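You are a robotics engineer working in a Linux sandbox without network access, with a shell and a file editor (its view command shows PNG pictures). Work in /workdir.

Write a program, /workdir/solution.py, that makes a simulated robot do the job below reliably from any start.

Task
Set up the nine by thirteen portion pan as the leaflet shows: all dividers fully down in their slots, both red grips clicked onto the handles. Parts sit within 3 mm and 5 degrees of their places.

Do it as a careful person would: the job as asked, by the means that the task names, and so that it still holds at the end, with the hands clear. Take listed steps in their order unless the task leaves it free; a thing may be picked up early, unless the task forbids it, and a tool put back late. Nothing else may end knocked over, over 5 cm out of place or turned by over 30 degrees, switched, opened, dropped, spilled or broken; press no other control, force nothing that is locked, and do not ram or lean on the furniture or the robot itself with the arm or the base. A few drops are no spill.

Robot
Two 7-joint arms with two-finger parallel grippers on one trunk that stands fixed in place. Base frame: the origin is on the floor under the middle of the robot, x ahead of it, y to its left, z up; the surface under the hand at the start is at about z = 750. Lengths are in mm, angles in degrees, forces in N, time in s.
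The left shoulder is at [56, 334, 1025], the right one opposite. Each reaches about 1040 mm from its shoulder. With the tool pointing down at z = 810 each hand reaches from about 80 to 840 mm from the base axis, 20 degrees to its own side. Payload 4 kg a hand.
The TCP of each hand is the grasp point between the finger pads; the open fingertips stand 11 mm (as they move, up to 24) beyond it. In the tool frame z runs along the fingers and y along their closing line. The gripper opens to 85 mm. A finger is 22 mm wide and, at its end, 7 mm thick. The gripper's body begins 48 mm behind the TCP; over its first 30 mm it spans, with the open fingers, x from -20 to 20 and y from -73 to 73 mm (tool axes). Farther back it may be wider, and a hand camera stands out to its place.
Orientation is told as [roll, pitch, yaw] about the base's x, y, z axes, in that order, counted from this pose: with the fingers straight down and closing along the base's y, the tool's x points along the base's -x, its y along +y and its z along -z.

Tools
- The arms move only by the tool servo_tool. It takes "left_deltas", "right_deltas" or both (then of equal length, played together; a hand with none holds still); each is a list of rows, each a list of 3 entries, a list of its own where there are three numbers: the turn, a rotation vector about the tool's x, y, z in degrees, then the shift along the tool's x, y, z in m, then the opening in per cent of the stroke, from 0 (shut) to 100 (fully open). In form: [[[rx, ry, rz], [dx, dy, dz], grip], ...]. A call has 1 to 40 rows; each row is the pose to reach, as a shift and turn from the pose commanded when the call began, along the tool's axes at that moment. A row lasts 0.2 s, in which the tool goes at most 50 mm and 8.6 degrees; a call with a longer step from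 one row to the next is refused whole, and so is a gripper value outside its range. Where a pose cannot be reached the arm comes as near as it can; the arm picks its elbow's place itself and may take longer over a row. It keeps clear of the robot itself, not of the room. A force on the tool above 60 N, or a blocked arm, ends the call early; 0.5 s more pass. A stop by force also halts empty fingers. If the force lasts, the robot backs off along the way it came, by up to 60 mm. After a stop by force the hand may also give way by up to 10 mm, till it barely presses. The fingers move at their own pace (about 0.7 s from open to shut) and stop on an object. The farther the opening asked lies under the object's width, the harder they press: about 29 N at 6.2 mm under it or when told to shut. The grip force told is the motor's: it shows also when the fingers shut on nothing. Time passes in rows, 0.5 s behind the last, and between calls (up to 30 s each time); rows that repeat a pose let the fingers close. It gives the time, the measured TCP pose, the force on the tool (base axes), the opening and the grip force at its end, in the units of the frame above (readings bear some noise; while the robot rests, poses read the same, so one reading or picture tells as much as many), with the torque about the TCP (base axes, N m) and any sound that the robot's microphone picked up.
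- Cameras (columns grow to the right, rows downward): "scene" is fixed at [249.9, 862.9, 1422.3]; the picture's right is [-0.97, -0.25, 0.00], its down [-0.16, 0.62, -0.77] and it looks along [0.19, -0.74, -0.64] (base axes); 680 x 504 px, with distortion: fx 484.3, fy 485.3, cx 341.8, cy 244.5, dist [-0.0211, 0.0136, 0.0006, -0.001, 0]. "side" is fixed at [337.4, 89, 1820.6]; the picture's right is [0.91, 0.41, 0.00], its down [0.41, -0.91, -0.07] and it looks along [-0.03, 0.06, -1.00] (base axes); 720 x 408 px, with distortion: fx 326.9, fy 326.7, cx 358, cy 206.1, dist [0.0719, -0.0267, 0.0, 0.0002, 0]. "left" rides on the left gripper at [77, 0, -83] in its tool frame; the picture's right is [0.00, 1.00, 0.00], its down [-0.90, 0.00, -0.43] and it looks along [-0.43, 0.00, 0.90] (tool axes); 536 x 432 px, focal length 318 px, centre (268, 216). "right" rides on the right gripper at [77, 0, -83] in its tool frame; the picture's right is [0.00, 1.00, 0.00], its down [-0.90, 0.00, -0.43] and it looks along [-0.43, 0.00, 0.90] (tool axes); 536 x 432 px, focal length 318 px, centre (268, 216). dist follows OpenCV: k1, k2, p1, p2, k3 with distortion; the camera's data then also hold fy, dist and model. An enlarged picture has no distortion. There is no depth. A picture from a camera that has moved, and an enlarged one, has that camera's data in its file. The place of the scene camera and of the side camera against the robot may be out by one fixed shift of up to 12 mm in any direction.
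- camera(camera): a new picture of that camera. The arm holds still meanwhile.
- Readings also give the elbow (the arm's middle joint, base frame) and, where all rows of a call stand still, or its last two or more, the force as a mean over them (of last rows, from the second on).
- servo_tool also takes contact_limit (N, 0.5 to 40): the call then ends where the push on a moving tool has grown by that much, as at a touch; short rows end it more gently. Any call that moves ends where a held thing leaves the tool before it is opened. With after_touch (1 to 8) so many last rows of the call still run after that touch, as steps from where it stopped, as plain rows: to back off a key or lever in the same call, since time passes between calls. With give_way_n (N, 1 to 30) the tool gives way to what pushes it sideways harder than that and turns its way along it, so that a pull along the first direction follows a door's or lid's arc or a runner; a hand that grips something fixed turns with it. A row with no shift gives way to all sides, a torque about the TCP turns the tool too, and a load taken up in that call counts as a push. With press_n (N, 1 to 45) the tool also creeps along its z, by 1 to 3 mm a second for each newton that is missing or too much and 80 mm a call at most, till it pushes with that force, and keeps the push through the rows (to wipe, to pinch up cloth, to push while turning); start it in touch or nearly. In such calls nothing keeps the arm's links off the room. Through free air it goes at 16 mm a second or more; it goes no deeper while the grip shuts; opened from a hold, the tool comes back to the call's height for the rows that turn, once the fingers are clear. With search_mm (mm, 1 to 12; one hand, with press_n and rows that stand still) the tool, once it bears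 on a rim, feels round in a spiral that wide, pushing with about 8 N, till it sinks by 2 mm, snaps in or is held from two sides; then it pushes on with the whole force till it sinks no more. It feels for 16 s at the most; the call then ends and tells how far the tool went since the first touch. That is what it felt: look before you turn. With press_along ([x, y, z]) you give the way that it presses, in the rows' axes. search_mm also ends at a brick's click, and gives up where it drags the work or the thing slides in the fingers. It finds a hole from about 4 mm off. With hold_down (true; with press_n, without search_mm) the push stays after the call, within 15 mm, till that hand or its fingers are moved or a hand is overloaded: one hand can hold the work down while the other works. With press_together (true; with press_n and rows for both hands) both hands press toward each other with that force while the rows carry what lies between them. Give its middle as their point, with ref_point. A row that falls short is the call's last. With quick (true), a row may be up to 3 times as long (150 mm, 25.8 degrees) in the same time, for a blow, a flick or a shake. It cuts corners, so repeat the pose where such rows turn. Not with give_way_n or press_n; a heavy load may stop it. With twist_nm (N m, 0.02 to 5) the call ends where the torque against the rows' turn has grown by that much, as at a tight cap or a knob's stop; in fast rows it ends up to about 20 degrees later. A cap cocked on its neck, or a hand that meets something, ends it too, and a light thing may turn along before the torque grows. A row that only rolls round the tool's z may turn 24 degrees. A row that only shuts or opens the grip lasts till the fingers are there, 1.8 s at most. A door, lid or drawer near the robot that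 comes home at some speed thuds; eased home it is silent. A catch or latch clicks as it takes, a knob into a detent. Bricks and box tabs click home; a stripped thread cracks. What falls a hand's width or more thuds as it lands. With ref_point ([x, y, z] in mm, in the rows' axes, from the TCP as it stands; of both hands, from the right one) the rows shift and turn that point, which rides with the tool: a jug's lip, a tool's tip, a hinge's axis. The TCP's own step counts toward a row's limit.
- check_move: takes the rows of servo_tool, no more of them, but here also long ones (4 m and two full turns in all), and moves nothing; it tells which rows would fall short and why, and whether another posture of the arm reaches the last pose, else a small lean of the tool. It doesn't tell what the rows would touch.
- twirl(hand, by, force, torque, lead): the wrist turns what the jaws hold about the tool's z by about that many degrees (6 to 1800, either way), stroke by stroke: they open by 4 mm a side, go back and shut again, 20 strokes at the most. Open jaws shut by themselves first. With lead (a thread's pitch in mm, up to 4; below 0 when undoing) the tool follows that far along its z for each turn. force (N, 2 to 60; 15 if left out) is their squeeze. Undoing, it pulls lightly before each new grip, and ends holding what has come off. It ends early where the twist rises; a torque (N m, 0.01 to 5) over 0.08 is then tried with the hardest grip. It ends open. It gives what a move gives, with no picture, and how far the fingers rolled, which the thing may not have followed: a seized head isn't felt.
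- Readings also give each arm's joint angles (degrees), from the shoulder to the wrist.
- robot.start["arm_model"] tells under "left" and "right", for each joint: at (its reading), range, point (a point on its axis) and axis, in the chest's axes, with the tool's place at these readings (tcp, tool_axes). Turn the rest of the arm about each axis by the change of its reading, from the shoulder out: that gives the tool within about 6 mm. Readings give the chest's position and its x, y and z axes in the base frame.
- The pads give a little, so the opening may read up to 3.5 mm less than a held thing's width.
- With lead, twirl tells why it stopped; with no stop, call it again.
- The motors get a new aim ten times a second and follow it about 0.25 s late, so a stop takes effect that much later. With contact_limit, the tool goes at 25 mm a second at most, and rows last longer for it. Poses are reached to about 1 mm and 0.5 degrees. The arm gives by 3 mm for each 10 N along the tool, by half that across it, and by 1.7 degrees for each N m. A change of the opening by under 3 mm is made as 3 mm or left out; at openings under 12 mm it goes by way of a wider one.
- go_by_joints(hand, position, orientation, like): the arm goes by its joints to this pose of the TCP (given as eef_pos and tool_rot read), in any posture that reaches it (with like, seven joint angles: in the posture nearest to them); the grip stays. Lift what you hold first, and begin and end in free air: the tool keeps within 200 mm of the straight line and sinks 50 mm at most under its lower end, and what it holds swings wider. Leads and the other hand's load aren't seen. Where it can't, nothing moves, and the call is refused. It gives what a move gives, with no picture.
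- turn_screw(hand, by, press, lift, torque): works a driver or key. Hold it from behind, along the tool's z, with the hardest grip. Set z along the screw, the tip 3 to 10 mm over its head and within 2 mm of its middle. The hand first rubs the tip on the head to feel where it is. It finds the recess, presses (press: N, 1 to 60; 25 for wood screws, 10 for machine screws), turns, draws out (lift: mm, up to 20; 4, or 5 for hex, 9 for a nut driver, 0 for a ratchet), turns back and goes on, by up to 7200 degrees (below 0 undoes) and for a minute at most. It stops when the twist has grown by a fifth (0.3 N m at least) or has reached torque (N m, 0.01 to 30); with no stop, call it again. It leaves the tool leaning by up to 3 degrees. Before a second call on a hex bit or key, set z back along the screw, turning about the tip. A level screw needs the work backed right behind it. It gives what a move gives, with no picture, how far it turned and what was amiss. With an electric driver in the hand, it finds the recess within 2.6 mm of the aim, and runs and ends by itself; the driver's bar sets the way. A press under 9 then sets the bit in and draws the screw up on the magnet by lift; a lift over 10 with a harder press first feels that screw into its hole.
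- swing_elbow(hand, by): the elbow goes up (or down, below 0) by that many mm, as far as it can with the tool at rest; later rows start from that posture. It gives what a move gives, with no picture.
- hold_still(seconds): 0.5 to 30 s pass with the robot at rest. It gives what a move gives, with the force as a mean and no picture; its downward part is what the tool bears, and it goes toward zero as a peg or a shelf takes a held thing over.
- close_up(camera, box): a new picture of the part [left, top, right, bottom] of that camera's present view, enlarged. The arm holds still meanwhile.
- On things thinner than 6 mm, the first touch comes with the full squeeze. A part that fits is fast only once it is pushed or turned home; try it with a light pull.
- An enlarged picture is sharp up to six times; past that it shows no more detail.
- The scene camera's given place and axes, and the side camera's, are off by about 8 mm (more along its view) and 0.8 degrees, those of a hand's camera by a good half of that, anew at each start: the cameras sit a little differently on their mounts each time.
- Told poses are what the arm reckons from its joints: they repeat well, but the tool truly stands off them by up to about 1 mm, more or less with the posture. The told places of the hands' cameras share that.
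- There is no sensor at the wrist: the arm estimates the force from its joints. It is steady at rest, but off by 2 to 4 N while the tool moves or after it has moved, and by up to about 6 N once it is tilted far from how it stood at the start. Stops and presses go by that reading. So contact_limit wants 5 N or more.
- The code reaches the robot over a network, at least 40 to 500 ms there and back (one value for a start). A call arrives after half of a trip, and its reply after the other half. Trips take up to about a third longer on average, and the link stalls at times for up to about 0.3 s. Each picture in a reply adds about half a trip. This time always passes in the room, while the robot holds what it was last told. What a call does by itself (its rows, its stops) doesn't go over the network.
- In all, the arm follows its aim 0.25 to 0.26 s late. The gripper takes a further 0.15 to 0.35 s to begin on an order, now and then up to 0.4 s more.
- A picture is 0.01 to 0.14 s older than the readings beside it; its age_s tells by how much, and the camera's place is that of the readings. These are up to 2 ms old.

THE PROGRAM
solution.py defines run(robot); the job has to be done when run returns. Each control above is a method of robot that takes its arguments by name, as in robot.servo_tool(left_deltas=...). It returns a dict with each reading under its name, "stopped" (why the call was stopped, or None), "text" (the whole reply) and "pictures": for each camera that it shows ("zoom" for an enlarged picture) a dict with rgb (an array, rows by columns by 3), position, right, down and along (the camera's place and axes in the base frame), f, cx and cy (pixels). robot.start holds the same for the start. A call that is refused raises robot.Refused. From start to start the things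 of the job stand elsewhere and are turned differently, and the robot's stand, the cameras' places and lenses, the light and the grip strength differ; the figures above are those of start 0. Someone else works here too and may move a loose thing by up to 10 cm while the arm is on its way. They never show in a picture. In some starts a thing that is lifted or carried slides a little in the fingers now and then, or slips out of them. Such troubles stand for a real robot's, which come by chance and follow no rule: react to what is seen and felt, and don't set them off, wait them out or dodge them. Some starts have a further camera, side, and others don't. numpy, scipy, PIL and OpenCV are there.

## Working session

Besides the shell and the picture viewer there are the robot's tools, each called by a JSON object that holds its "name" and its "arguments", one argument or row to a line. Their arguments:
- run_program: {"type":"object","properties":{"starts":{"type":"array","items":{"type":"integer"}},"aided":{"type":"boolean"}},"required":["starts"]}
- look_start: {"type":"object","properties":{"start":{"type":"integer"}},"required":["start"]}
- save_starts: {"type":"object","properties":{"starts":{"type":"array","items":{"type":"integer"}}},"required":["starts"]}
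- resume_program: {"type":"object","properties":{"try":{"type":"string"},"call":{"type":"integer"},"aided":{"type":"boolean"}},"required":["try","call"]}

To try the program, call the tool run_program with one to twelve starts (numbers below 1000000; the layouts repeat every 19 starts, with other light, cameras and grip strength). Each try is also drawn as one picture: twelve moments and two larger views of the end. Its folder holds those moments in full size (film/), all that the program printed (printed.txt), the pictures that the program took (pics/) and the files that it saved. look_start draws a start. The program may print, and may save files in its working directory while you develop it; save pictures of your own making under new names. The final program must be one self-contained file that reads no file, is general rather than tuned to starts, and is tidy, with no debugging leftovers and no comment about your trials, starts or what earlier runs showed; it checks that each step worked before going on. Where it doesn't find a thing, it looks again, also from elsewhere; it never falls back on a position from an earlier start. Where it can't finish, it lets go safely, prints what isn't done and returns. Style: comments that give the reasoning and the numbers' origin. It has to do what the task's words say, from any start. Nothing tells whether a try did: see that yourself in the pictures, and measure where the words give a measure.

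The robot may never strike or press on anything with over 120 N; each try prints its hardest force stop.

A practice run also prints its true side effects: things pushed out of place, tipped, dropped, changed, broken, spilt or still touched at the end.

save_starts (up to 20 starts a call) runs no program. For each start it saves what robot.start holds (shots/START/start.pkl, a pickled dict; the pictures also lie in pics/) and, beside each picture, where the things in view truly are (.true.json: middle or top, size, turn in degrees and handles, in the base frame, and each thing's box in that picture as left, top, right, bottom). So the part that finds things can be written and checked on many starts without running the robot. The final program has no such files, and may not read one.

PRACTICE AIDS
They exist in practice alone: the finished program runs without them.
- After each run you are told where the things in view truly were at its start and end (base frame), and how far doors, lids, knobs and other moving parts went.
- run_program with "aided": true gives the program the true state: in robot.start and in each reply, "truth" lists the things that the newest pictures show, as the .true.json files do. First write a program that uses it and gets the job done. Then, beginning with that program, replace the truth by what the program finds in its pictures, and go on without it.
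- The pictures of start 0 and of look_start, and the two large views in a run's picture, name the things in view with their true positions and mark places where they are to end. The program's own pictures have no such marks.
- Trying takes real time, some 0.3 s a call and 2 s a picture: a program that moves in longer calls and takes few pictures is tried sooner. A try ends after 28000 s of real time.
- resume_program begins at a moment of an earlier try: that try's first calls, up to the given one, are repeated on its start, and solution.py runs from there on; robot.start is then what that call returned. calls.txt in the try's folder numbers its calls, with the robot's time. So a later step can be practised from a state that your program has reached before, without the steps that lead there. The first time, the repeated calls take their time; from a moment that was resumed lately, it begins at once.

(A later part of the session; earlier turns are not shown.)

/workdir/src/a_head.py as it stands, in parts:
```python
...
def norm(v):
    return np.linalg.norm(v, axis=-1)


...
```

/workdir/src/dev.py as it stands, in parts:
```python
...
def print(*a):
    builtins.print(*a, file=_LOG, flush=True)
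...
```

```bash
cd /workdir && cat ln.sh; ./ln.sh 032_start166 686 726 230
```

```text
#!/bin/bash
# ln.sh run first last : log lines between two call numbers
awk -v a=$2 -v b=$3 '/^   #/{n=substr($1,2)+0} n>=a&&n<=b' runs/$1/log.txt | sed -E 's/the force on the tool changed by as much as.*/contact/; s/; the commanded pose is now.*//; s/ q \[[^]]*\]//; s/ +/ /g; s/\[ /[/g; s/\{.contact_limit.: ([0-9]+)\}/cl\1/; s/ se / /' | cut -c1-${4:-150}
 #686 1545s r [385.8 -54.6 927.2] [22 -21 -31] F [0 1 3] w 85.0 
 #687 close_up right [134, 46, 378, 243] 
rolls [(-0.6, 0.77, 0.6), (1.0, 0.77, 0.16), (0.1, 0.75, -1.35), (-0.6, 0.72, -0.76), (0.1, 0.73, 1.8), (1.0, 0.77, 0.16), (0.1, 0.75, -1.35), (-1.0, 0.76, 0.01)]
SEEN grip [-95.4 -194. 10.2] x [-1. -0. 0.] z [0. -1. 0.1] 0.73 err [0 -1 0] tilt 101
PICK grip right [467.1 -30.6 772.2] {'roll': 90, 'along': 34, 'lean': 20, 'depth': 11, 'skew': 0}
 #688 1556s r [406.5 -23.6 848.9] [7 20 -175] F [1 0 2] w 32.8 
 #689 close_up right [115, 26, 421, 272] 
last look [0. -0. -0.3] 0.91
 #690 1558s r [414. -15. 824.] [19 19 -171] F [0 0 2] w 32.8 
 #691 1560s r [425.1 -24.4 796.1] [19 19 -172] F [1 1 2] w 32.8 cl7 
 #692 1561s r [425.3 -24.6 797.3] [19 19 -172] F [2 0 5] w 15.8 
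WAY OUT [array([0., 0., 3.]), array([-30. , -1.1, 3. ])]
 #693 1568s r [394.7 -25.7 879.1] [19 19 -172] F [2 0 2] w 15.5 cl20 
 #694 1572s l [420.2 601.2 1060.8] [0 0 180] F [0 -2 0] w 85.3 
 #695 check r ['every row is in reach']
 #696 1578s r [537.2 59.6 887.9] [47 14 -31] F [-1 3 2] w 15.5 
 #697 close_up right [70, 22, 465, 340] 
in hand [-0.1 -34.1 -1.4] [-0. 1.7 0. ] 0.76 err [-18 -16 23] tilt 74
 #698 1583s l [520.1 144.6 1059.7] [19 -8 -179] F [0 0 0] w 85.3 
 #699 close_up left [148, 54, 387, 246] 
 #700 1585s l [465.8 171.5 1044.3] [30 8 -174] F [0 0 -1] w 85.3 
 #701 close_up left [143, 58, 384, 253] 
 #702 1588s l [458.3 113. 1062.5] [0 15 150] F [-1 -1 0] w 85.3 
 #703 close_up left [148, 55, 394, 253] 
 #704 1590s l [548.8 112.9 1061.7] [15 -11 151] F [0 0 0] w 85.3 
 #705 close_up left [146, 51, 402, 258] 
HELD [0. 0. 0.] [0. 0. 0.] 0 err [-18 -17 23] tilt 75
the grip was not seen in the right hand; trying again
 #706 1594s l [421. 600.8 1061.2] [0 0 180] F [0 -2 0] w 85.3 
 #707 1600s r [449.4 -450.3 1059.4] [0 0 -180] F [1 1 2] w 15.1 
 #708 1604s l [555.3 168.6 1034.1] [0 25 180] F [-2 0 1] w 85.3 
 #709 camera left 
pan moved [-0.2 -0.8] -0.23
 #710 1609s l [420.7 601.1 1061.2] [0 0 180] F [1 1 0] w 85.3 
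 #711 check r ['every row is in reach']
 #712 1616s r [580.5 174.9 883.7] [61 8 -27] F [0 2 2] w 15.1 
 #713 close_up right [0, 0, 536, 432] 
in hand [0.1 -1.6 -0.2] [0. 0. 0.] 0.77 err [-22 -20 17] tilt 61
 #714 1620s l [537.9 199.8 1063.3] [0 0 180] F [0 -1 0] w 85.3 
 #715 close_up left [149, 51, 388, 243] 
 #716 1623s l [506.7 181.8 1058.6] [-11 6 148] F [-2 -2 0] w 85.3 
 #717 close_up left [146, 51, 401, 257] 
 #718 1626s l [561.4 257.8 1052.8] [19 -8 -179] F [-3 0 -2] w 85.3 
 #719 close_up left [150, 56, 391, 251] 
 #720 1628s l [483.7 260.2 1041.7] [28 4 -145] F [-1 0 0] w 85.3 
 #721 close_up left [170, 79, 368, 239] 
HELD [0. -5.2 0.7] [0. -0. -0.5] 0.2 err [-25 -23 19] tilt 61
the grip was not seen in the right hand; trying again
 #722 1632s l [420.4 601.5 1061. ] [0 0 180] F [-2 -1 0] w 85.3 
 #723 1635s r [469. 120. 805.9] [0 19 -14] F [-8 -5 30] w 15.1 
 #724 1637s r [469.2 120.3 805.8] [0 19 -14] F [-15 -13 52] w 15.1 
 #725 1638s r [469.4 120.7 806.1] [0 19 -14] F [-2 0 7] w 15.1 ['stops so far: 1, the hardest at 67 N', 'stopped in row 2 (right hand): the force on the tool passed its limit at 67 N (the readings are from after the stop)
the right hand did not get to [470. 121. 790.]; trying again
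 #726 1645s r [450. -450.6 1060. ] [0 0 180] F [-1 3 0] w 15.1 ['stops so far: 1, the hardest at 67 N']
```

```bash
cd /workdir && python rp.py 4 400 032_start166:689,697,699,701,703,705,713,715 && cat src/e_grips.py
```

```text
# ---------------------------------------------------------------- the red grips

def is_red(rgb):
    """A grip has about as much blue as green, also where strong light turns it pink; wood has far more green."""
    red, green, blue = np.moveaxis(rgb, -1, 0)
    return (green < 0.27 * red + 0.66 * blue - 2) & (np.maximum(green, blue) < 0.66 * red - 6)


@functools.lru_cache(8)
def red_patches(view):
    """Outlines (pixels) of the red patches, each set onto the steepest change of colour."""
    rgb = cv2.GaussianBlur(view.rgb, (0, 0), 0.8)
    redness = np.sqrt(rgb[..., 0] + 4) - np.sqrt(rgb[..., 1] + 4)
    red = cv2.morphologyEx(is_red(rgb).astype(np.uint8), cv2.MORPH_OPEN, np.ones((3, 3), np.uint8))
    patches, offsets = [], span(-3.5, 3.5, 0.5)
    for outline in cv2.findContours(red, cv2.RETR_EXTERNAL, cv2.CHAIN_APPROX_NONE)[0]:
        if len(outline) > 30:
            pixels = outline[:, 0].astype(float)
            outward = unit(np.roll(pixels, 3, 0) - np.roll(pixels, -3, 0))[:, ::-1] * [1, -1]
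            profiles = sample(redness, pixels[:, None] + offsets[:, None] * outward[:, None])
            patches.append(pixels + peaks(-np.gradient(profiles, axis=1), offsets)[0][:, None] * outward)
    return patches


def lying_under(view, pixels, height):
    """The pose of a grip on the board that lies along these pixels, if they are that high over it."""
    points = view.on_level(pixels, BOARD_Z + height)
    along = np.linalg.svd(points - points.mean(0), full_matrices=False)[2][0]
    return level([*points.mean(0)[:2], BOARD_Z + GRIP.size[2]], bearing(along))


def two_grips(view, outline):
    """The poses of two grips that lie so close together that they share this outline."""
    def poses(d, halves):
        return [slid(lying_under(view, half, 10), by) for half, by in zip(halves, d.reshape(2, 3))]

    def misses(d, halves):
        return np.min([outside_grip(view, pose, outline[::3]) for pose in poses(d, halves)], 0)

    cuts = [np.array_split(np.roll(outline, len(outline) * k // 12, 0), 2) for k in range(6)]
    fits = [(least_squares(misses, np.zeros(6), loss="soft_l1", max_nfev=15, args=[cut]), cut) for cut in cuts]
    fit, cut = min(fits, key=lambda item: item[0].cost)
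    return poses(fit.x, cut)


def red_places(view, pan):
    """Rough poses of the grips in the red patches round the pan, the largest first."""
    found = []
    for outline in red_patches(view):
        area = cv2.contourArea(view.on_level(outline, BOARD_Z + 25)[:, :2].astype(np.float32))
        pose = lying_under(view, outline, 25)
        x, y, _ = put(inv(pan), pose[:3, 3])
        # The leaflet behind the pan has red drawings, and there are red things beyond the board.
        if 350 < area < 6000 and -330 < x < LEAFLET_X and abs(y) < 470:
            # Side by side, two grips stand out from one by 10 mm.
            single = np.percentile(outside_grip(view, lying_under(view, outline, 10), outline), 80) < 7
            found += [(area, pose) for pose in ([pose] if single else two_grips(view, outline))]
    poses = [pose for _, pose in sorted(found, key=lambda item: -item[0])]
    # Upside down, one grip may show as two strips 13 mm apart.
    return [pose for k, pose in enumerate(poses) if all(gap(pose, larger)[0] > 17 for larger in poses[:k])]


def outside(corners, pixels):
    """How far each pixel lies outside the convex hull of the corners; below 0 inside."""
    corners = corners[cv2.convexHull(corners.astype(np.float32), returnPoints=False)[:, 0]]
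    normals = unit(np.roll(corners, -1, 0) - corners)[:, ::-1] * [1, -1]
    return (pixels @ normals.T - (corners * normals).sum(1)).max(1)


def outside_grip(view, pose, pixels, squash=1):
    """How far (mm) each pixel lies outside the red of a grip at this pose; its channel may look red or black."""
    distance = np.min([outside(view.pixels(put(pose, piece * squash)), pixels) for piece in GRIP_PIECES], 0)
    eye = put(inv(pose), view.eye)
    for facing, corners in GRIP_MOUTHS:
        if (eye - corners[0]) @ facing > 5:
            distance = np.maximum(distance, -np.maximum(outside(view.pixels(put(pose, corners * squash)), pixels), 0))
    return distance * norm(eye) / view.focal()


def grip_outline(view, guess, reach):
    """Outline pixels of the patches that come within reach (mm) of the guessed grip, except the covered ones."""
    patches = [pixels[view.shows(pixels)] for pixels in red_patches(view)]
    patches = [pixels for pixels in patches if len(pixels) and np.median(outside_grip(view, guess, pixels)) < reach]
    pixels = np.concatenate(patches + [np.zeros((0, 2))])
    return pixels[::len(pixels) // 200 + 1]


def fit_grip(guess, views, doubt, reach=8, squash=1):
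    """The grip's pose from its red outline, and the share of that outline which it explains.

    squash scales its three sizes, for the rubber gives between the fingers.
    """
    outlines = [(view, grip_outline(view, guess, reach)) for view in views]
    if sum(len(pixels) for _, pixels in outlines) < 40:
        return guess, 0

    def misses(d):
        return np.concatenate([outside_grip(view, nudged(guess, d), pixels, squash) for view, pixels in outlines])

    def residuals(d):
        # An outline inside the grip's own may just be the edge of something in front of it.
        miss = misses(d)
        return np.r_[np.where(miss > 0, miss, -np.log1p(np.abs(miss))), 0.5 * d / doubt]

    d = np.zeros(6)
    for loss, scale in (("soft_l1", 1.0), ("cauchy", 0.4)):
        d = least_squares(residuals, d, loss=loss, f_scale=scale, max_nfev=20).x
    return nudged(guess, d), np.exp(-(misses(d) / 0.8) ** 2).mean()


def channel_contrast(pose, views):
    """How plainly the views show the channel where this pose has it, on the grip's end faces."""
    mouth = grid([0], both(0, 1.6), (-7, -5.5, -4, -2.5))
    solid = np.r_[grid([0], both(0, 2, 4), (4.5, 6.5)), grid([0], both(6, 7.5), (-5, -2, 1))]
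    total = 0
    for view, end in itertools.product(views, (-45 * X, 45 * X)):
        pixels = [view.pixels(put(pose, points + end)) for points in (mouth, solid)]
        facing = unit(put(inv(pose), view.eye) - end) @ unit(end)
        if facing > 0.25 and all(view.shows(part).all() for part in pixels):
            inner, outer = (np.sqrt(sample(cv2.blur(view.rgb, (3, 3)), part) + 4) for part in pixels)
            colour = np.median(outer, 0)
            total += facing * np.log((norm(inner - colour).mean() + 0.2) / (norm(outer - colour).mean() + 0.2))
    return total


def seek_grip(views, near):
    """The pose of a grip that lies in any way near this point, and the share of the outline that it explains."""
    squares, sums, planes = np.eye(3) * 1e-3, near * 1e-3, [UP * 0.1]
    for view in views:
        pixels = grip_outline(view, frame(near), 30)
        if len(pixels) > 30:
            # Its middle lies on the ray through the patch's middle, its length in the plane of the patch's length.
            middle = pixels.mean(0)
            ray, aside = view.rays([middle, middle + 50 * np.linalg.svd(pixels - middle, full_matrices=False)[2][0]])
            square = np.eye(3) - np.outer(ray, ray)
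            squares, sums = squares + square, sums + square @ view.eye
            planes.append(unit(np.cross(ray, aside)))
    along = np.linalg.svd(np.array(planes))[2][-1]
    across = unit(np.cross(UP + 0.01 * X, along))
    guess = frame(np.linalg.solve(squares, sums), np.array([along, across, np.cross(along, across)]).T)
    doubt = np.array([8, 8, 8, 20, 10, 10])
    rough = max((fit_grip(guess @ frame(R=turn(X * roll)), views, doubt, 15) for roll in range(0, 360, 45)),
                key=lambda fit: fit[1])[0]
    # Its section is nearly square, so it takes the channel to tell which side is up.
    upright = rough @ frame(R=turn(X * upright_skew(rough)))
    fits = [fit_grip(pose @ frame(R=turn(X * roll)), views, doubt)
            for pose in (rough, upright) for roll in range(0, 360, 90)]
    print("rolls", [(round(pose[2, 2], 1), round(share, 2), round(channel_contrast(pose, views), 2)) for pose, share in fits])  # DEV
    # In doubt it lies on a flat side, and most likely the right way up.
    return max(fits, key=lambda fit: fit[1] + channel_contrast(fit[0], views)
               + 0.3 * (abs(upright_skew(fit[0])) < 15) + 0.5 * (fit[0][2, 2] > 0.8))
```

View /workdir/v/a.png

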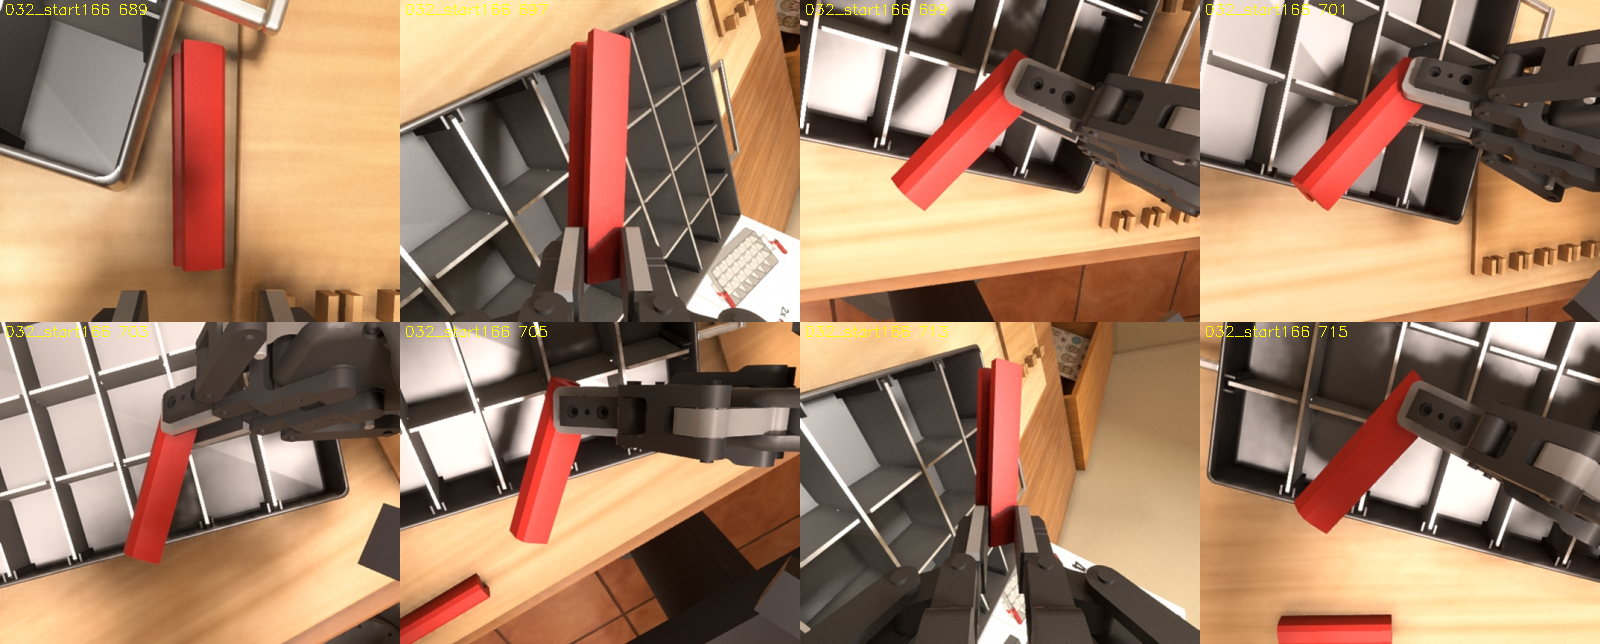

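```bash
cd /workdir && grep -h "^in hand" runs/0[23]*/log.txt | python -c "
import sys,re,numpy as np
A=[]
for l in sys.stdin:
    m=re.findall(r'\[([^\]]*)\]',l)
    s=np.array(m[0].split(),float); r=np.array(m[1].split(),float)
    share=float(l.split(']')[2].split()[0])
    e=np.array(m[2].split(),float) if len(m)>2 else np.zeros(3)
    A.append(np.r_[s,r,share,e])
A=np.array(A); print(len(A))
np.set_printoptions(suppress=True,precision=1,linewidth=150)
n=np.linalg.norm(A[:,:3],axis=1)
print(A[np.argsort(-n)[:30]])
print(A[np.argsort(-np.linalg.norm(A[:,3:6],axis=1))[:15]])
"; cat off.py | head -50; sed -n 1,60p t17.py
```

```text
548
[[ -0.1 -34.1  -1.4  -0.    1.7   0.    0.8 -18.  -16.   23. ]
 [-29.1   1.1  -2.6   0.    0.   -5.1   0.6  25.   -2.   -4. ]
 [-28.    0.5   0.5   0.   -1.1   0.2   0.9  -4.    0.   -3. ]
 [ 11.8  -0.2   6.8  -0.   -9.9   0.    0.8   2.    0.    0. ]
 [  4.5   0.3  10.2   0.    0.   -0.2   1.    3.    2.    0. ]
 [ -8.3   0.    0.1   0.   -3.1  -0.4   0.3  13.   -1.    2. ]
 [  7.6  -0.6  -1.7   0.   -7.   -0.3   0.9  -1.    0.   -2. ]
 [ -7.4   0.5   0.4  -0.   -4.2   0.    0.6   6.    0.    0. ]
 [  2.   -0.1   6.6   0.    0.   -0.1   0.9   0.    0.    0. ]
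 [ -2.6  -0.1   6.2  -0.    5.    0.5   0.7   2.    2.    5. ]
 [ -0.7  -0.2   6.5  -0.    1.2   0.    0.9  -1.   -1.   -2. ]
 [ -4.1  -0.    5.   -0.    1.6   0.3   0.9  -1.    0.   -1. ]
 [  2.3  -1.    5.9  -0.   -5.1  -0.4   0.8   2.    0.    5. ]
 [  2.3  -0.4   5.9   0.   -1.2   0.2   0.9  -1.    1.   -1. ]
 [  2.6  -0.1   5.5  -0.   -3.8  -0.5   0.8   0.    0.    0. ]
 [  1.6  -0.1   5.8   0.   -1.2   0.    0.9  -1.    0.   -2. ]
 [ -3.6  -0.    4.7   0.    1.    0.    0.9   0.    0.    0. ]
 [ -2.3  -0.7   5.2   0.    3.9   0.    0.7   3.    1.    4. ]
 [ -0.7  -0.3   5.5   0.    0.2   0.    0.9   0.    0.    0. ]
 [ -4.9   0.2   2.2  -0.   -0.3   0.2   0.6   5.   -1.   -3. ]
 [  4.9   0.1  -2.1   0.   -3.6  -0.1   0.8   2.    1.    1. ]
 [  1.9  -0.3   4.9   0.   -0.9  -0.    0.9  -1.    0.   -2. ]
 [  3.7   1.3   3.5  -0.   -3.    0.1   0.9   0.    0.    0. ]
 [  1.5   0.4   5.    0.   -1.6  -0.6   0.9  -1.    0.   -3. ]
 [  1.2  -0.2   4.8   0.   -1.1  -0.1   0.9   0.    0.    0. ]
 [ -4.2   0.4   2.4   0.    5.8   0.3   0.6   3.   -1.    0. ]
 [  1.8   0.1   4.5  -0.   -0.1  -0.    0.9   0.    2.   -3. ]
 [  4.5   0.3   1.7  -0.   -9.2   0.3   0.6   9.    0.   -3. ]
 [  1.1  -0.2   4.6   0.    0.   -0.    0.8   0.    0.    0. ]
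 [ -4.2  -0.1   2.1  -0.    0.2  -0.    0.6   5.    0.    1. ]]
[[  0.9  -0.5  -0.9  13.1  -0.6   0.5   0.9   0.    1.   -1. ]
 [ -0.1  -0.8   0.  -12.1   0.1   1.8   0.9  -1.    0.   -2. ]
 [ 11.8  -0.2   6.8  -0.   -9.9   0.    0.8   2.    0.    0. ]
 [  4.5   0.3   1.7  -0.   -9.2   0.3   0.6   9.    0.   -3. ]
 [  7.6  -0.6  -1.7   0.   -7.   -0.3   0.9  -1.    0.   -2. ]
 [ -3.1   0.1  -1.4   0.   -7.   -0.1   0.5  12.   -1.   -2. ]
 [ -0.    0.1  -1.7  -0.    6.8   0.    0.9   1.    0.    0. ]
 [ -1.9   0.3  -2.7   0.   -6.6  -0.8   0.7  -4.    1.   -3. ]
 [  2.8  -0.4  -3.7   0.    6.4  -0.3   0.7   0.    0.   -1. ]
 [ -0.9  -0.3  -2.    0.    6.1   0.    0.8   0.    0.    0. ]
 [  0.3  -0.1   1.2   0.   -5.9  -0.2   0.9   0.    0.    0. ]
 [ -4.2   0.4   2.4   0.    5.8   0.3   0.6   3.   -1.    0. ]
 [ -1.   -0.3   2.6  -0.    5.8  -0.2   1.    0.    0.    0. ]
 [  0.5  -0.1   1.7  -0.   -5.7  -0.2   1.   -1.    0.   -1. ]
 [ -0.5  -0.    0.3   0.   -5.7  -0.1   0.9   0.    0.    0. ]]
import glob,pickle,sys,time,os
from rp import *
for f in ['a_head','a_parts','b_motion','c_view','d_plates','d_seek','e_grips','f_plan']:
    if os.path.exists(f'src/{f}.py'): exec(compile(open(f'src/{f}.py').read(),f,'exec'))
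np.set_printoptions(legacy="1.25",precision=2,suppress=True,linewidth=200)
class FakeHand:
    def __init__(s,name): s.name=name; s.lens=np.zeros(7); s.offset=np.zeros(3); s.side=1 if name=='left' else -1
def oldview(f,hands):
    d=pickle.load(open(f,'rb')); h=hands[d['hand']]; h.pose=frame(d['p']+h.offset,d['R']); h.width=d['w']; v=View(d['pic'],h); v.truth=d['truth']; v.tool=h.pose; return v
def newview(rec,hands):
    name,pic,o=rec
    for n,h in hands.items():
        h.pose=frame(o[n+'_eef_pos']+h.offset,Rotation.from_euler('xyz',o[n+'_tool_rot'],degrees=True).as_matrix()@TOOL_DOWN); h.width=o[n+'_grip_width']
    v=View(pic,hands[name]); v.truth=o.get('truth'); v.tool=hands[name].pose; return v
def two(): return {n:FakeHand(n) for n in ('left','right')}
def xyy(T): return None if T is None else np.r_[T[:2,3],bearing(T[:3,0])]
def canvas(v,k=2,gam=.7):
    im=(255*(v.rgb[...,::-1]/255)**gam).astype(np.uint8); im[v.open==0]=im[v.open==0]//2+np.array([0,40,0],np.uint8); return cv2.resize(im,None,fx=k,fy=k,interpolation=cv2.INTER_CUBIC)
def dots(im,px,k=2,col=(0,0,255),r=1):
    for p in px:
        if abs(p).max()<5000: cv2.circle(im,tuple(np.round(((p+.5)*k-.5)*16).astype(int)),int(r*16),col,-1,cv2.LINE_AA,4)
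def six(A,B): D=inv(A)@B; return np.r_[D[:3,3],turn_vector(D[:3,:3])]
def thaw(z):
    h=FakeHand(z['name']); h.lens=z['lens']; h.offset=z['offset']; h.pose=z['told']@frame([0,0,-900]); h.width=85
    v=View(dict(rgb=z['rgb'],position=z['told'][:3,3],right=z['told'][:3,0],down=z['told'][:3,1],along=z['told'][:3,2],f=z['f'],cx=z['centre'][0]+.5,cy=z['centre'][1]+.5),h); v.open=z['open']; return v
from off import *
import re
def lenses(d):
    hands=two(); pans={}
    for l in open(f'runs/{d}/log.txt'):
        m=re.match(r'(left|right) lens \[(.*)\] \[(.*)\] (.*)',l)
        if m:
            hands[m[1]].lens=np.array(m[2].split(),float); pans[m[1]]=level([*map(float,m[3].split()),BOARD_Z],float(m[4]))
            if m[1]=='right': hands['right'].offset=(pans['left']-pans['right'])[:3,3]; return hands
if __name__=='__main__':
  P0=[p.copy() for p in GRIP_PIECES]; res={}
  for d in sorted(glob.glob('runs/014_*')):
    d=d[5:]; P=pics(d); n=0; hands=lenses(d)
    for l in open(f'runs/{d}/log.txt'):
        m=re.match(r'\s+#(\d+) (\S+) (\S+)',l)
        if m: n=int(m[1])
        if l.startswith('in hand'):
            v=newview(P[n],hands); w=v.hand.width
            t=min((t for t in v.truth if 'grip' in t['name']),key=lambda t:norm(t['centre']-v.tool[:3,3]))
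            if t['tilt']>5 or tilt(v.tool[:3,2])>6: continue
            guess=frame(t['centre'],v.tool[:3,:3]@TOOL_DOWN)
            for name,sc in (('rigid',[1,1,1]),('y',[1,w/20,1]),('yz',[1,w/20,20/w]),('y2',[1,(w/20)**1.5,1])):
                GRIP_PIECES[:]=[p*sc for p in P0]
                seen,share=fit_grip(guess,[v],np.array([4,.2,.5,.1,.3,.1]))
                res.setdefault((name,w<19.5),[]).append(np.r_[six(guess,seen)[:3],tilt(-seen[:3,2])-t['tilt'],share])
  for k,r in res.items(): print(k,len(r),np.mean(r,0),np.std(r,0))
```

```bash
cd /workdir && cat src/f_plan.py
```

```text
# ---------------------------------------------------------------- where there is room

def block(pose, middle, half):
    """The corners of a box, given in the pose's frame."""
    return put(pose, grid(*[(-v, v) for v in half]) + middle)


def pan_blocks(pan):
    """Floor, walls and the pairs of ribs that make the slots."""
    blocks = [block(pan, [0, 0, PAN_FLOOR / 2], [*RIM, PAN_FLOOR / 2])]
    for s in (-1, 1):
        blocks += [block(pan, [s * RIM[0], 0, RIM_TOP / 2], [1.5, RIM[1], RIM_TOP / 2]),
                   block(pan, [0, s * RIM[1], RIM_TOP / 2], [RIM[0], 1.5, RIM_TOP / 2])]
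        blocks += [block(pan, [x, s * (RIM[1] - 4.5), 23], [4.5, 3.5, 23]) for x in LONG_AT]
        blocks += [block(pan, [s * (RIM[0] - 4.5), y, 23], [3.5, 4.5, 23]) for y in SHORT_AT]
    return blocks


def handle_blocks(pan):
    reach = (HANDLE_Y - RIM[1]) / 2
    return ([block(pan, [0, y, HANDLE_Z], [HANDLE_HALF + 3, 3, 3]) for y in both(HANDLE_Y)] +
            [block(pan, [x, y, HANDLE_Z], [3, reach, 3]) for x, y in grid(both(HANDLE_HALF), both(RIM[1] + reach))])


def rack_blocks(kind, last):
    """The rack's 8 mm base and its two rows of posts, from the pose of its outermost divider.

    last's y axis points along the rack, towards the pan.
    """
    half = (len(kind.slots) - 1) * kind.pitch / 2
    return [block(last, [0, half, -27], [95, half + 15, 4])] + [
        block(last, [x, k * kind.pitch, -20], [6, 7, 11]) for x in both(85) for k in range(len(kind.slots))]


class Ground:
    """How high things stand, on a 1 mm grid in the pan's frame."""

    CORNER, SHAPE = np.array([-450, -650]), (900, 1300)

    def __init__(self, pan, blocks, floor=BOARD_Z):
        self.pan = pan
        behind = np.arange(self.SHAPE[0]) + self.CORNER[0] - LEAFLET_X
        leaflet = np.clip(TABLE_Z + 1.37 * behind, floor, TABLE_Z + 265)  # it leans back at 54 degrees
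        self.solid = np.maximum(self.tops(pan_blocks(pan) + blocks), leaflet[:, None].astype(np.float32))
        self.height = np.maximum(self.solid, self.tops(handle_blocks(pan)))
        self.tight, self.wide = (cv2.dilate(self.height, np.ones((size, size), np.uint8)) for size in (5, 13))

    def tops(self, blocks):
        height = np.zeros(self.SHAPE, np.float32)
        for corners in sorted(blocks, key=lambda corners: corners[:, 2].max()):
            cv2.fillConvexPoly(height, cv2.convexHull(self.cells(corners)[:, ::-1].copy()), corners[:, 2].max())
        return height

    def cells(self, points):
        cells = np.rint(put(inv(self.pan), points)[..., :2] - self.CORNER)
        return np.clip(cells, 0, np.array(self.SHAPE) - 1).astype(np.int32)

    def over(self, points, height=None):
        """How high the points are over what is under them."""
        cells = self.cells(points)
        return points[..., 2] - (self.height if height is None else height)[cells[..., 0], cells[..., 1]]

    def clashes(self, points):
        """How many of a part's points lie in something; under the handles there is room."""
        under = (points[..., 2] < BOARD_Z + HANDLE_Z - 6) & (self.over(points, self.solid) > -2.5)
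        return ((self.over(points) < -2.5) & ~under).sum(-1)

    def roofed(self, points, margin=18):
        """Whether some of a part's points lie well under a handle, or within the margin of that."""
        x, y, z = np.abs(put(inv(self.pan), points)).T
        return ((x < HANDLE_HALF + margin) & (y > RIM[1]) & (y < HANDLE_Y + margin) & (z < HANDLE_Z - 10)).any()

    def bears(self, point):
        """Whether fingertips may press down here; past the board's edge they would tip a part off it."""
        return put(inv(self.pan), point)[0] > BOARD_FRONT + FINGER_HALF + 3

    def risk(self, poses, widths):
        """A cost for the gripper at these poses and openings: 0 with 6 mm to spare, inf with under 2."""
        points = np.concatenate([put(T, gripper_skin(round(width))) for T, width in zip(poses, widths)])
        points = points[points[:, 2] < TABLE_Z + 270]
        if self.over(points, self.tight).min() < 0:
            return np.inf
        return 12.0 * (self.over(points, self.wide).min() < 0)


def apart(first, first_width, second, second_width):
    """The least distance between two grippers, as the second one comes in along its fingers."""
    skin = gripper_skin(round(second_width))
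    points = np.concatenate([put(inv(first) @ backed(second, back), skin) for back in (0, 20, 45)])
    return gripper_tree(round(first_width)).query(points, distance_upper_bound=20)[0].min()


@functools.lru_cache(None)
def gripper_tree(width):
    return cKDTree(gripper_skin(width))


# ---------------------------------------------------------------- choosing a hold

HAND_OVER_COST = 100.0  # passing a part to the other hand comes after any fair direct way


def seat_costs(hand, kind, seat, ground, holds=None):
    """For each hold with which this hand can put the part in: a cost, and the seat (end for end or not)."""
    found = {}
    for hold, end in itertools.product(kind.holds if holds is None else holds, (seat, seat @ HALF_TURN)):
        tool = end @ hold.pose
        if hold.roll == 0 and tilt(tool[:3, 2]) < 31:
            strain = hand.strain(np.array([tool, shifted(tool, UP * 80)])).max()
            if strain < 15:
                cost = (5 * strain + 0.03 * abs(hand.roll(tool)) + 0.3 * abs(hold.lean)
                        + 40 * (hold.along / kind.half) ** 2 + ground.risk([shifted(tool, UP * 1.5)], [hold.opening]))
                if cost < np.inf:
                    found.setdefault(hold, []).append((cost, end))
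    return found


def next_hold(tool, width, finals):
    """The cheapest of the final holds that leaves room for a gripper at tool (in the part's frame), and its cost."""
    along = (tool[:3, 3] + tool[:3, 2] * 15)[0]
    costs = {hold: min(cost for cost, _ in ways) + 25 - hold.depth for hold, ways in finals.items()}
    for hold in sorted(costs, key=costs.get):
        if abs(hold.along - along) > 32 and apart(tool, width + 14, hold.pose, hold.opening + 6) > 9:
            return hold, costs[hold]
    return None, HAND_OVER_COST


class Grasp:
    """A hold, taken skew by some degrees about the part's length; the part rights itself in the fingers."""

    def __init__(self, hand, hold, skew):
        self.hand, self.hold, self.skew = hand, hold, skew
        swing = frame(hold.middle) @ frame(R=turn(X * skew)) @ frame(-hold.middle)
        slant = abs(np.sin(np.radians(skew)))
        # A pinch has to reach down to the lower edge; other holds open wider instead.
        self.pose = backed(swing @ hold.pose, -HALF_HEIGHT * slant * hold.pinch)
        self.opening = hold.opening + hold.depth * slant * (not hold.pinch)


def upright_skew(part):
    """The skew that sets a tool upright."""
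    return wrap(-np.degrees(np.arctan2(part[2, 1], part[2, 2])), 90)


def grasp_risk(grasp, tool, ground):
    """The risk of coming in and shutting; the tips of a shallow pinch are meant to touch down."""
    if grasp.hold.shallow and not ground.bears(put(tool, UP * tip_length(grasp.opening))):
        return np.inf
    low = backed(tool, 3) if grasp.hold.shallow else tool
    return ground.risk([low, low, backed(tool, 25), backed(tool, 60)], [grasp.hold.width] + [grasp.opening] * 3)


def choose_grasp(hands, kind, part, seat, ground, tried=()):
    """The easiest way to take the part, counting what it then takes to put it in; None if there is none."""
    finals = {hand: seat_costs(hand, kind, seat, ground) for hand in (hands[0], hands[0].other)}
    giver = hands[0].other if hands[0].other.load else None
    spare = functools.lru_cache(None)(lambda hand, hold: next_hold(hold.pose, hold.width, finals[hand])[1])
    upright = upright_skew(part)
    skews = both(0, 15, 30, 45) + ([upright] if abs(upright) > 2 else [])
    stands = kind is not GRIP and not giver and abs(part[2, 1]) < np.sin(np.radians(35))
    options = []
    for hand, skew in itertools.product(hands, skews):
        # A divider that leans in a slot would jam there and lift its rack, unless the fingers right it.
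        jams = stands and abs(skew - upright) > max(2, abs(upright) - 5)
        grasps = [Grasp(hand, hold, skew) for hold in kind.holds
                  if not (hold.pinch and (giver or abs(skew) > 31)) and tilt((part @ hold.pose)[:3, 2]) < 125
                  and not (hold.shallow and abs(skew - upright) > 2)]  # both tips have to reach the board
        tools = part @ np.array([grasp.pose for grasp in grasps])
        strains = np.max([hand.strain(T) for T in (tools, backed(tools, 60), frame(UP * 70) @ tools)], 0)
        for grasp, tool, strain, slant in zip(grasps, tools, strains, tilt(tools[:, :3, 2])):
            if strain < 15 and slant < (100 if giver else 65):
                hold = grasp.hold
                cost = (5 * strain + 0.03 * abs(hand.roll(tool)) + 0.005 * slant ** 2 + 0.03 * skew ** 2
                        + (0.1 + 0.7 * hold.pinch + hold.shallow) * abs(hold.along) - hold.depth
                        + (1.5 * (35 - abs(hold.lean)) if hold.shallow else 0.2 * abs(hold.lean))
                        + 0.03 * abs(tool[1, 3] - hand.shoulder[1]) + 150 * jams
                        + 25 * sum(gap(tool, before)[0] < 10 and gap(tool, before)[1] < 10 for before in tried))
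                ways = [cost + 0.2 * gap(part, end)[1] for cost, end in finals[hand].get(hold, [])]
                options.append((cost + min(ways + [HAND_OVER_COST]), bool(ways), grasp, tool))
    best = (np.inf, None)
    for cost, final, grasp, tool in sorted(options, key=lambda option: option[0]):
        if cost > best[0]:
            break
        hand, hold = grasp.hand, grasp.hold
        cost += grasp_risk(grasp, tool, ground)
        if (cost >= best[0] or not hand.keeps_clear(tool)
                or (giver and apart(giver.pose, giver.width + 14, tool, grasp.opening) < 6)):
            continue
        if not final:
            cost += spare(hand.other, hold)
        best = min(best, (cost, grasp), key=lambda option: option[0])
    return best[1]


def way_out(hand, part, ground):
    """The shifts that bring the part just taken from under a handle to where it can go straight up."""
    # It may stay as it lay, or right itself in the fingers.
    points = np.concatenate([put(pose, hand.load.cloud[::3]) for pose in (part, hand.pose @ hand.held)])
    skin, heading = put(hand.pose, gripper_skin(round(hand.width))), level([0, 0, 0], bearing(part[:3, 0]))

    def cost(option):
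        lift, slide = option
        way = path([frame(stop) for stop in (0 * lift, lift, lift + slide, lift + slide + UP * 60)], 5, 1)
        shifts = np.array([T[:3, 3] for T in way])[:, None]
        knocks = (ground.over(skin[skin[:, 2] < RACK_TOP] + shifts) < -3).any()
        clashes = ground.clashes(points + shifts).max() - ground.clashes(points)
        # Sideways, whatever an end brushes against turns it in the fingers.
        return (max(0, clashes) + 50 * knocks + 15 * ground.roofed(points + slide) + 0.02 * norm(lift + slide)
                + 0.04 * abs(slide @ heading[:3, 1]) + hand.strain(shifted(hand.aim, slide)))

    if not ground.roofed(points, 7):
        return []
    slides = [slid(heading, [0, 0, way])[:3, 0] * distance
              for way, distance in grid(range(0, 360, 45), (15, 30, 45, 60, 90, 120, 160))]
    slides = [0 * UP] + [slide for slide in slides if ground.bears(part[:3, 3] + slide)]
    # The heights are those that clear the board, a rack's base and its posts.
    lift, slide = min(itertools.product(np.outer((3, 12, 27), UP), slides), key=cost)
    return [lift, lift + slide]


def choose_drag(hands, kind, part, ground, earlier):
    """For a part that can't be taken: a hand, its pose and opening to press on it, and the shift into the open.

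    earlier holds the places and shifts of the drags so far; what has failed from here before comes last.
    """
    failed = [shift for place, shift in earlier if gap(place, part)[0] < 25]
    heading, points = level(part[:3, 3], bearing(part[:3, 0])), put(part, kind.cloud)
    # Off whatever props it up, it will lie on its nearest side.
    roll = 90 * np.round(np.degrees(np.arctan2(part[2, 1], part[2, 2])) / 90)
    flat = heading @ frame(R=turn(X * roll))
    flat = shifted(flat, UP * (put(part, kind.corners)[:, 2].min() - put(flat, kind.corners)[:, 2].min()))
    grasps = [Grasp(None, hold, 0) for hold in kind.holds
              if abs(hold.lean) == 35 * hold.shallow and abs(hold.along) < 13 and hold.depth < 16]
    grasps = [grasp for grasp in grasps if tilt((flat @ grasp.pose)[:3, 2]) < 40]
    drags = []
    for way in range(0, 360, 10):
        for distance in span(4, 200, 4):
            shift = slid(heading, [0, 0, way])[:3, 0] * distance
            there = shifted(flat, shift)
            at_edge = put(inv(ground.pan), part[:3, 3] + shift)[0] < BOARD_FRONT + 30
            if at_edge or ground.clashes(points + shift) > ground.clashes(points) + 4:
                break
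            usable = [] if ground.clashes(put(there, kind.cloud)) else grasps
            risk = min([grasp_risk(grasp, there @ grasp.pose, ground) for grasp in usable] + [100])
            repeats = sum(norm(shift - before) < 8 + norm(before) / 2 for before in failed)
            # If no place within a straight line is open, a long drag at least gives a new outlook.
            drags.append(((7 * risk + distance if risk < 100 else 700 - distance) + 150 * repeats, shift))
            if risk == 0:
                break
    presses = []
    for hand, along, across, yaw, lean, width in itertools.product(
            hands, both(0, 0.15, 0.3, 0.5, 0.7), both(0, 0.45), (90, -90), both(0, 15), (30, 0)):
        tips = put(part, [along * kind.half, 0, across * kind.size[2]])
        R = heading[:3, :3] @ pointing(yaw, lean)
        tool = frame(tips + UP * (kind.size[1] + 3 + FINGER_HALF * abs(R[2, 0])) - R[:, 2] * tip_length(width), R)
        cost = (5 * hand.strain(tool) + 0.03 * abs(hand.roll(tool)) + 40 * abs(along) + 30 * abs(across) + abs(lean)
                + 0.5 * width + 0.03 * abs(tool[1, 3] - hand.shoulder[1]))
        if ground.bears(tips):
            presses.append((cost, hand, tool, width))
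    presses = [press for press in sorted(presses, key=lambda press: press[0])
               if press[0] < 150 and ground.risk([press[2]], [press[3]]) < np.inf and press[1].keeps_clear(press[2])]
    for _, shift in sorted(drags, key=lambda drag: drag[0]):
        for _, hand, tool, width in presses:
            way = path([tool, shifted(tool, shift)], 8, 1)
            if (hand.strain(way[-1]) < 15 and ground.bears(put(way[-1], UP * tip_length(width)))
                    and ground.risk(way, [width] * len(way)) < np.inf):
                return hand, tool, width, shift
    raise Trouble(f"the {kind.name} can't be taken where it lies")


def meeting(giver, hold, ground):
    """The giver's pose, low over the pan, in which the other hand can take the part with this hold."""
    taker, options = giver.other, []
    for x, y, yaw, roll in grid((-80, -30, 0), (-50, 0, 50), span(0, 330, 30), span(0, 345, 15)):
        part = ground.pan @ level([x, y, 0], yaw) @ frame(R=turn(X * roll))
        giving, taking = part @ inv(giver.held), part @ hold.pose
        slants = tilt(np.array([giving[:3, 2], taking[:3, 2]]))
        if slants.max() < 95:
            corners = np.r_[put(part, giver.load.corners), put(giving, HAND_CORNERS), put(taking, HAND_CORNERS)]
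            lift = frame(UP * (CARRY_Z + 10 - corners[:, 2].min()))
            giving, taking = lift @ giving, lift @ taking
            cost = (5 * giver.strain(np.array([giving, backed(giving, 60)])).max()
                    + 5 * taker.strain(np.array([taking, backed(taking, 90)])).max()
                    + 0.005 * slants @ slants + 0.2 * abs(wrap(yaw, 180)) + 0.1 * abs(x)
                    + 0.05 * (gap(giving, giver.aim)[1] + abs(giver.roll(giving)) + abs(taker.roll(taking))))
            options.append((cost, giving, taking))
    for cost, giving, taking in sorted(options, key=lambda option: option[0])[:40]:
        if (taker.room([backed(taking, 90)], giving) > 22 and ground.risk([giving, backed(taking, 90)], [60, 30]) == 0
                and giver.can_reach(giver.way_to(giving))):
            return giving, taking
    raise Trouble("the hands can't meet to pass the part")


def viewpoints(hand, target, distance, wishes, ground):
    """Tool poses from which the camera sees the target from about the wished directions, in a handy order."""
    # The target shows 10 degrees over the picture's middle, clear of the fingers.
    above, places = eye_pose(UP * distance, 0, 10), []
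    theirs, radii = hand.other.balls()
    for slant, azimuth in [(0, 0)] + grid((15, 30, 42, 54), span(0, 340, 20)).tolist():
        swing = turn(turn(UP * azimuth) @ Y * slant)
        sight = target + np.outer(span(30, distance, 4), swing @ UP)
        hidden = ground.over(sight).min() < 0 or (norm(sight[:, None] - theirs[2:22]) - radii[2:22]).min() < 5
        poses = np.array([frame(target, swing @ turn(UP * spin)) @ above for spin in range(0, 360, 30)])
        leaning_back = (hand.to_elbow(poses)[:, :2] * unit(hand.to_wrist(poses)[:, :2])).sum(1) < 20
        costs = (3 * hand.strain(poses) + 0.06 * np.abs(hand.roll(poses)) + 0.002 * tilt(poses[:, :3, 2]) ** 2
                 + 6 * leaning_back + 25 * hidden + 0.4 * np.maximum(0, 20 - hand.bend(poses)))
        for k in np.argsort(costs)[:5]:
            clear = ground.over(put(poses[k], HAND_CORNERS)).min() > 50
            if costs[k] < 60 and clear and (not hand.other.load or hand.room([poses[k]]) > 30):
                places.append((costs[k], swing @ UP, poses[k]))
                break
    chosen = []
    for wish in wishes:
        if places:
            _, direction, pose = min(places, key=lambda place: place[0] + np.degrees(norm(place[1] - unit(wish))))
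            places = [place for place in places if np.degrees(norm(place[1] - direction)) > 18]
            chosen.append(pose)
    return min(itertools.permutations(chosen),
               key=lambda order: sum(gap(a, b)[1] for a, b in zip((hand.aim,) + order, order)))
```

```bash
cd /workdir && grep -n -B7 -A9 -E "^in hand \[-2[89]" runs/0[23]*/log.txt | sed -E 's/the force on the tool changed by as much as.*/contact/; s/ q \[[^]]*\]//; s/ +/ /g' | cut -c1-190
```

```text
runs/028_start147/log.txt-773-last look [-0.4 0.4 -0. ] 0.89
runs/028_start147/log.txt-774- #569 1309s l se [412.8 255.7 824. ] [ 2 0 91] F [0 1 1] w 33.6 
runs/028_start147/log.txt-775- #570 1312s l se [411.5 255.3 787.6] [ 2 0 91] F [1 1 1] w 33.6 {'contact_limit': 7} 
runs/028_start147/log.txt-776- #571 1313s l se [411.9 255.3 788. ] [ 2 0 91] F [2 0 2] w 19.6 
runs/028_start147/log.txt-777- #572 1315s l se [411.1 255.8 869.2] [ 2 0 91] F [ 0 -1 1] w 19.6 
runs/028_start147/log.txt-778- #573 1319s l se [593.8 395.4 866.3] [ 0 0 -179] F [0 0 2] w 19.6 
runs/028_start147/log.txt-779- #574 close_up left [91, 123, 444, 408] 
runs/028_start147/log.txt:780:in hand [-29.1 1.1 -2.6] [ 0. 0. -5.1] 0.63 err [25 -2 -4] tilt 2
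runs/028_start147/log.txt-781- #575 1322s l se [623.4 396.8 848.5] [ 0 0 -174] F [2 1 0] w 19.6 
runs/028_start147/log.txt-782- #576 close_up left [120, 184, 427, 432] 
runs/028_start147/log.txt:783:in hand [-28. 0.5 0.5] [ 0. -1.1 0.2] 0.91 err [-4 0 -3] tilt 2
runs/028_start147/log.txt-784- #577 1326s l se [651.5 396.1 843.8] [ 0 -1 -174] F [1 0 2] w 20.4 
runs/028_start147/log.txt-785- #578 1332s l se [652.1 396.8 837.3] [ 0 -1 -175] F [0 1 6] w 20.4 {'contact_limit': 28} ["stopped in row 26 (left hand): contact
runs/028_start147/log.txt-786-clicks 0 5.474695053846631
runs/028_start147/log.txt-787- #579 close_up left [131, 215, 400, 432] 
runs/028_start147/log.txt-788-in hand [ 1.8 -0.1 0.7] [0. 0. 0.3] 0.73 err [-1 0 -5] tilt 2
runs/028_start147/log.txt-789- #580 1334s l se [650.8 396.1 836.1] [ 0 -1 -175] F [1 1 3] w 34.4 
runs/028_start147/log.txt-790- #581 1336s l se [651.1 395.5 896.3] [ 0 -1 -175] F [0 0 0] w 34.4 
runs/028_start147/log.txt-791- #582 1338s l se [633. 393.4 984. ] [ 0 -14 -180] F [ 1 -1 1] w 85.1 
runs/028_start147/log.txt-792- #583 close_up left [149, 57, 383, 245] 
```

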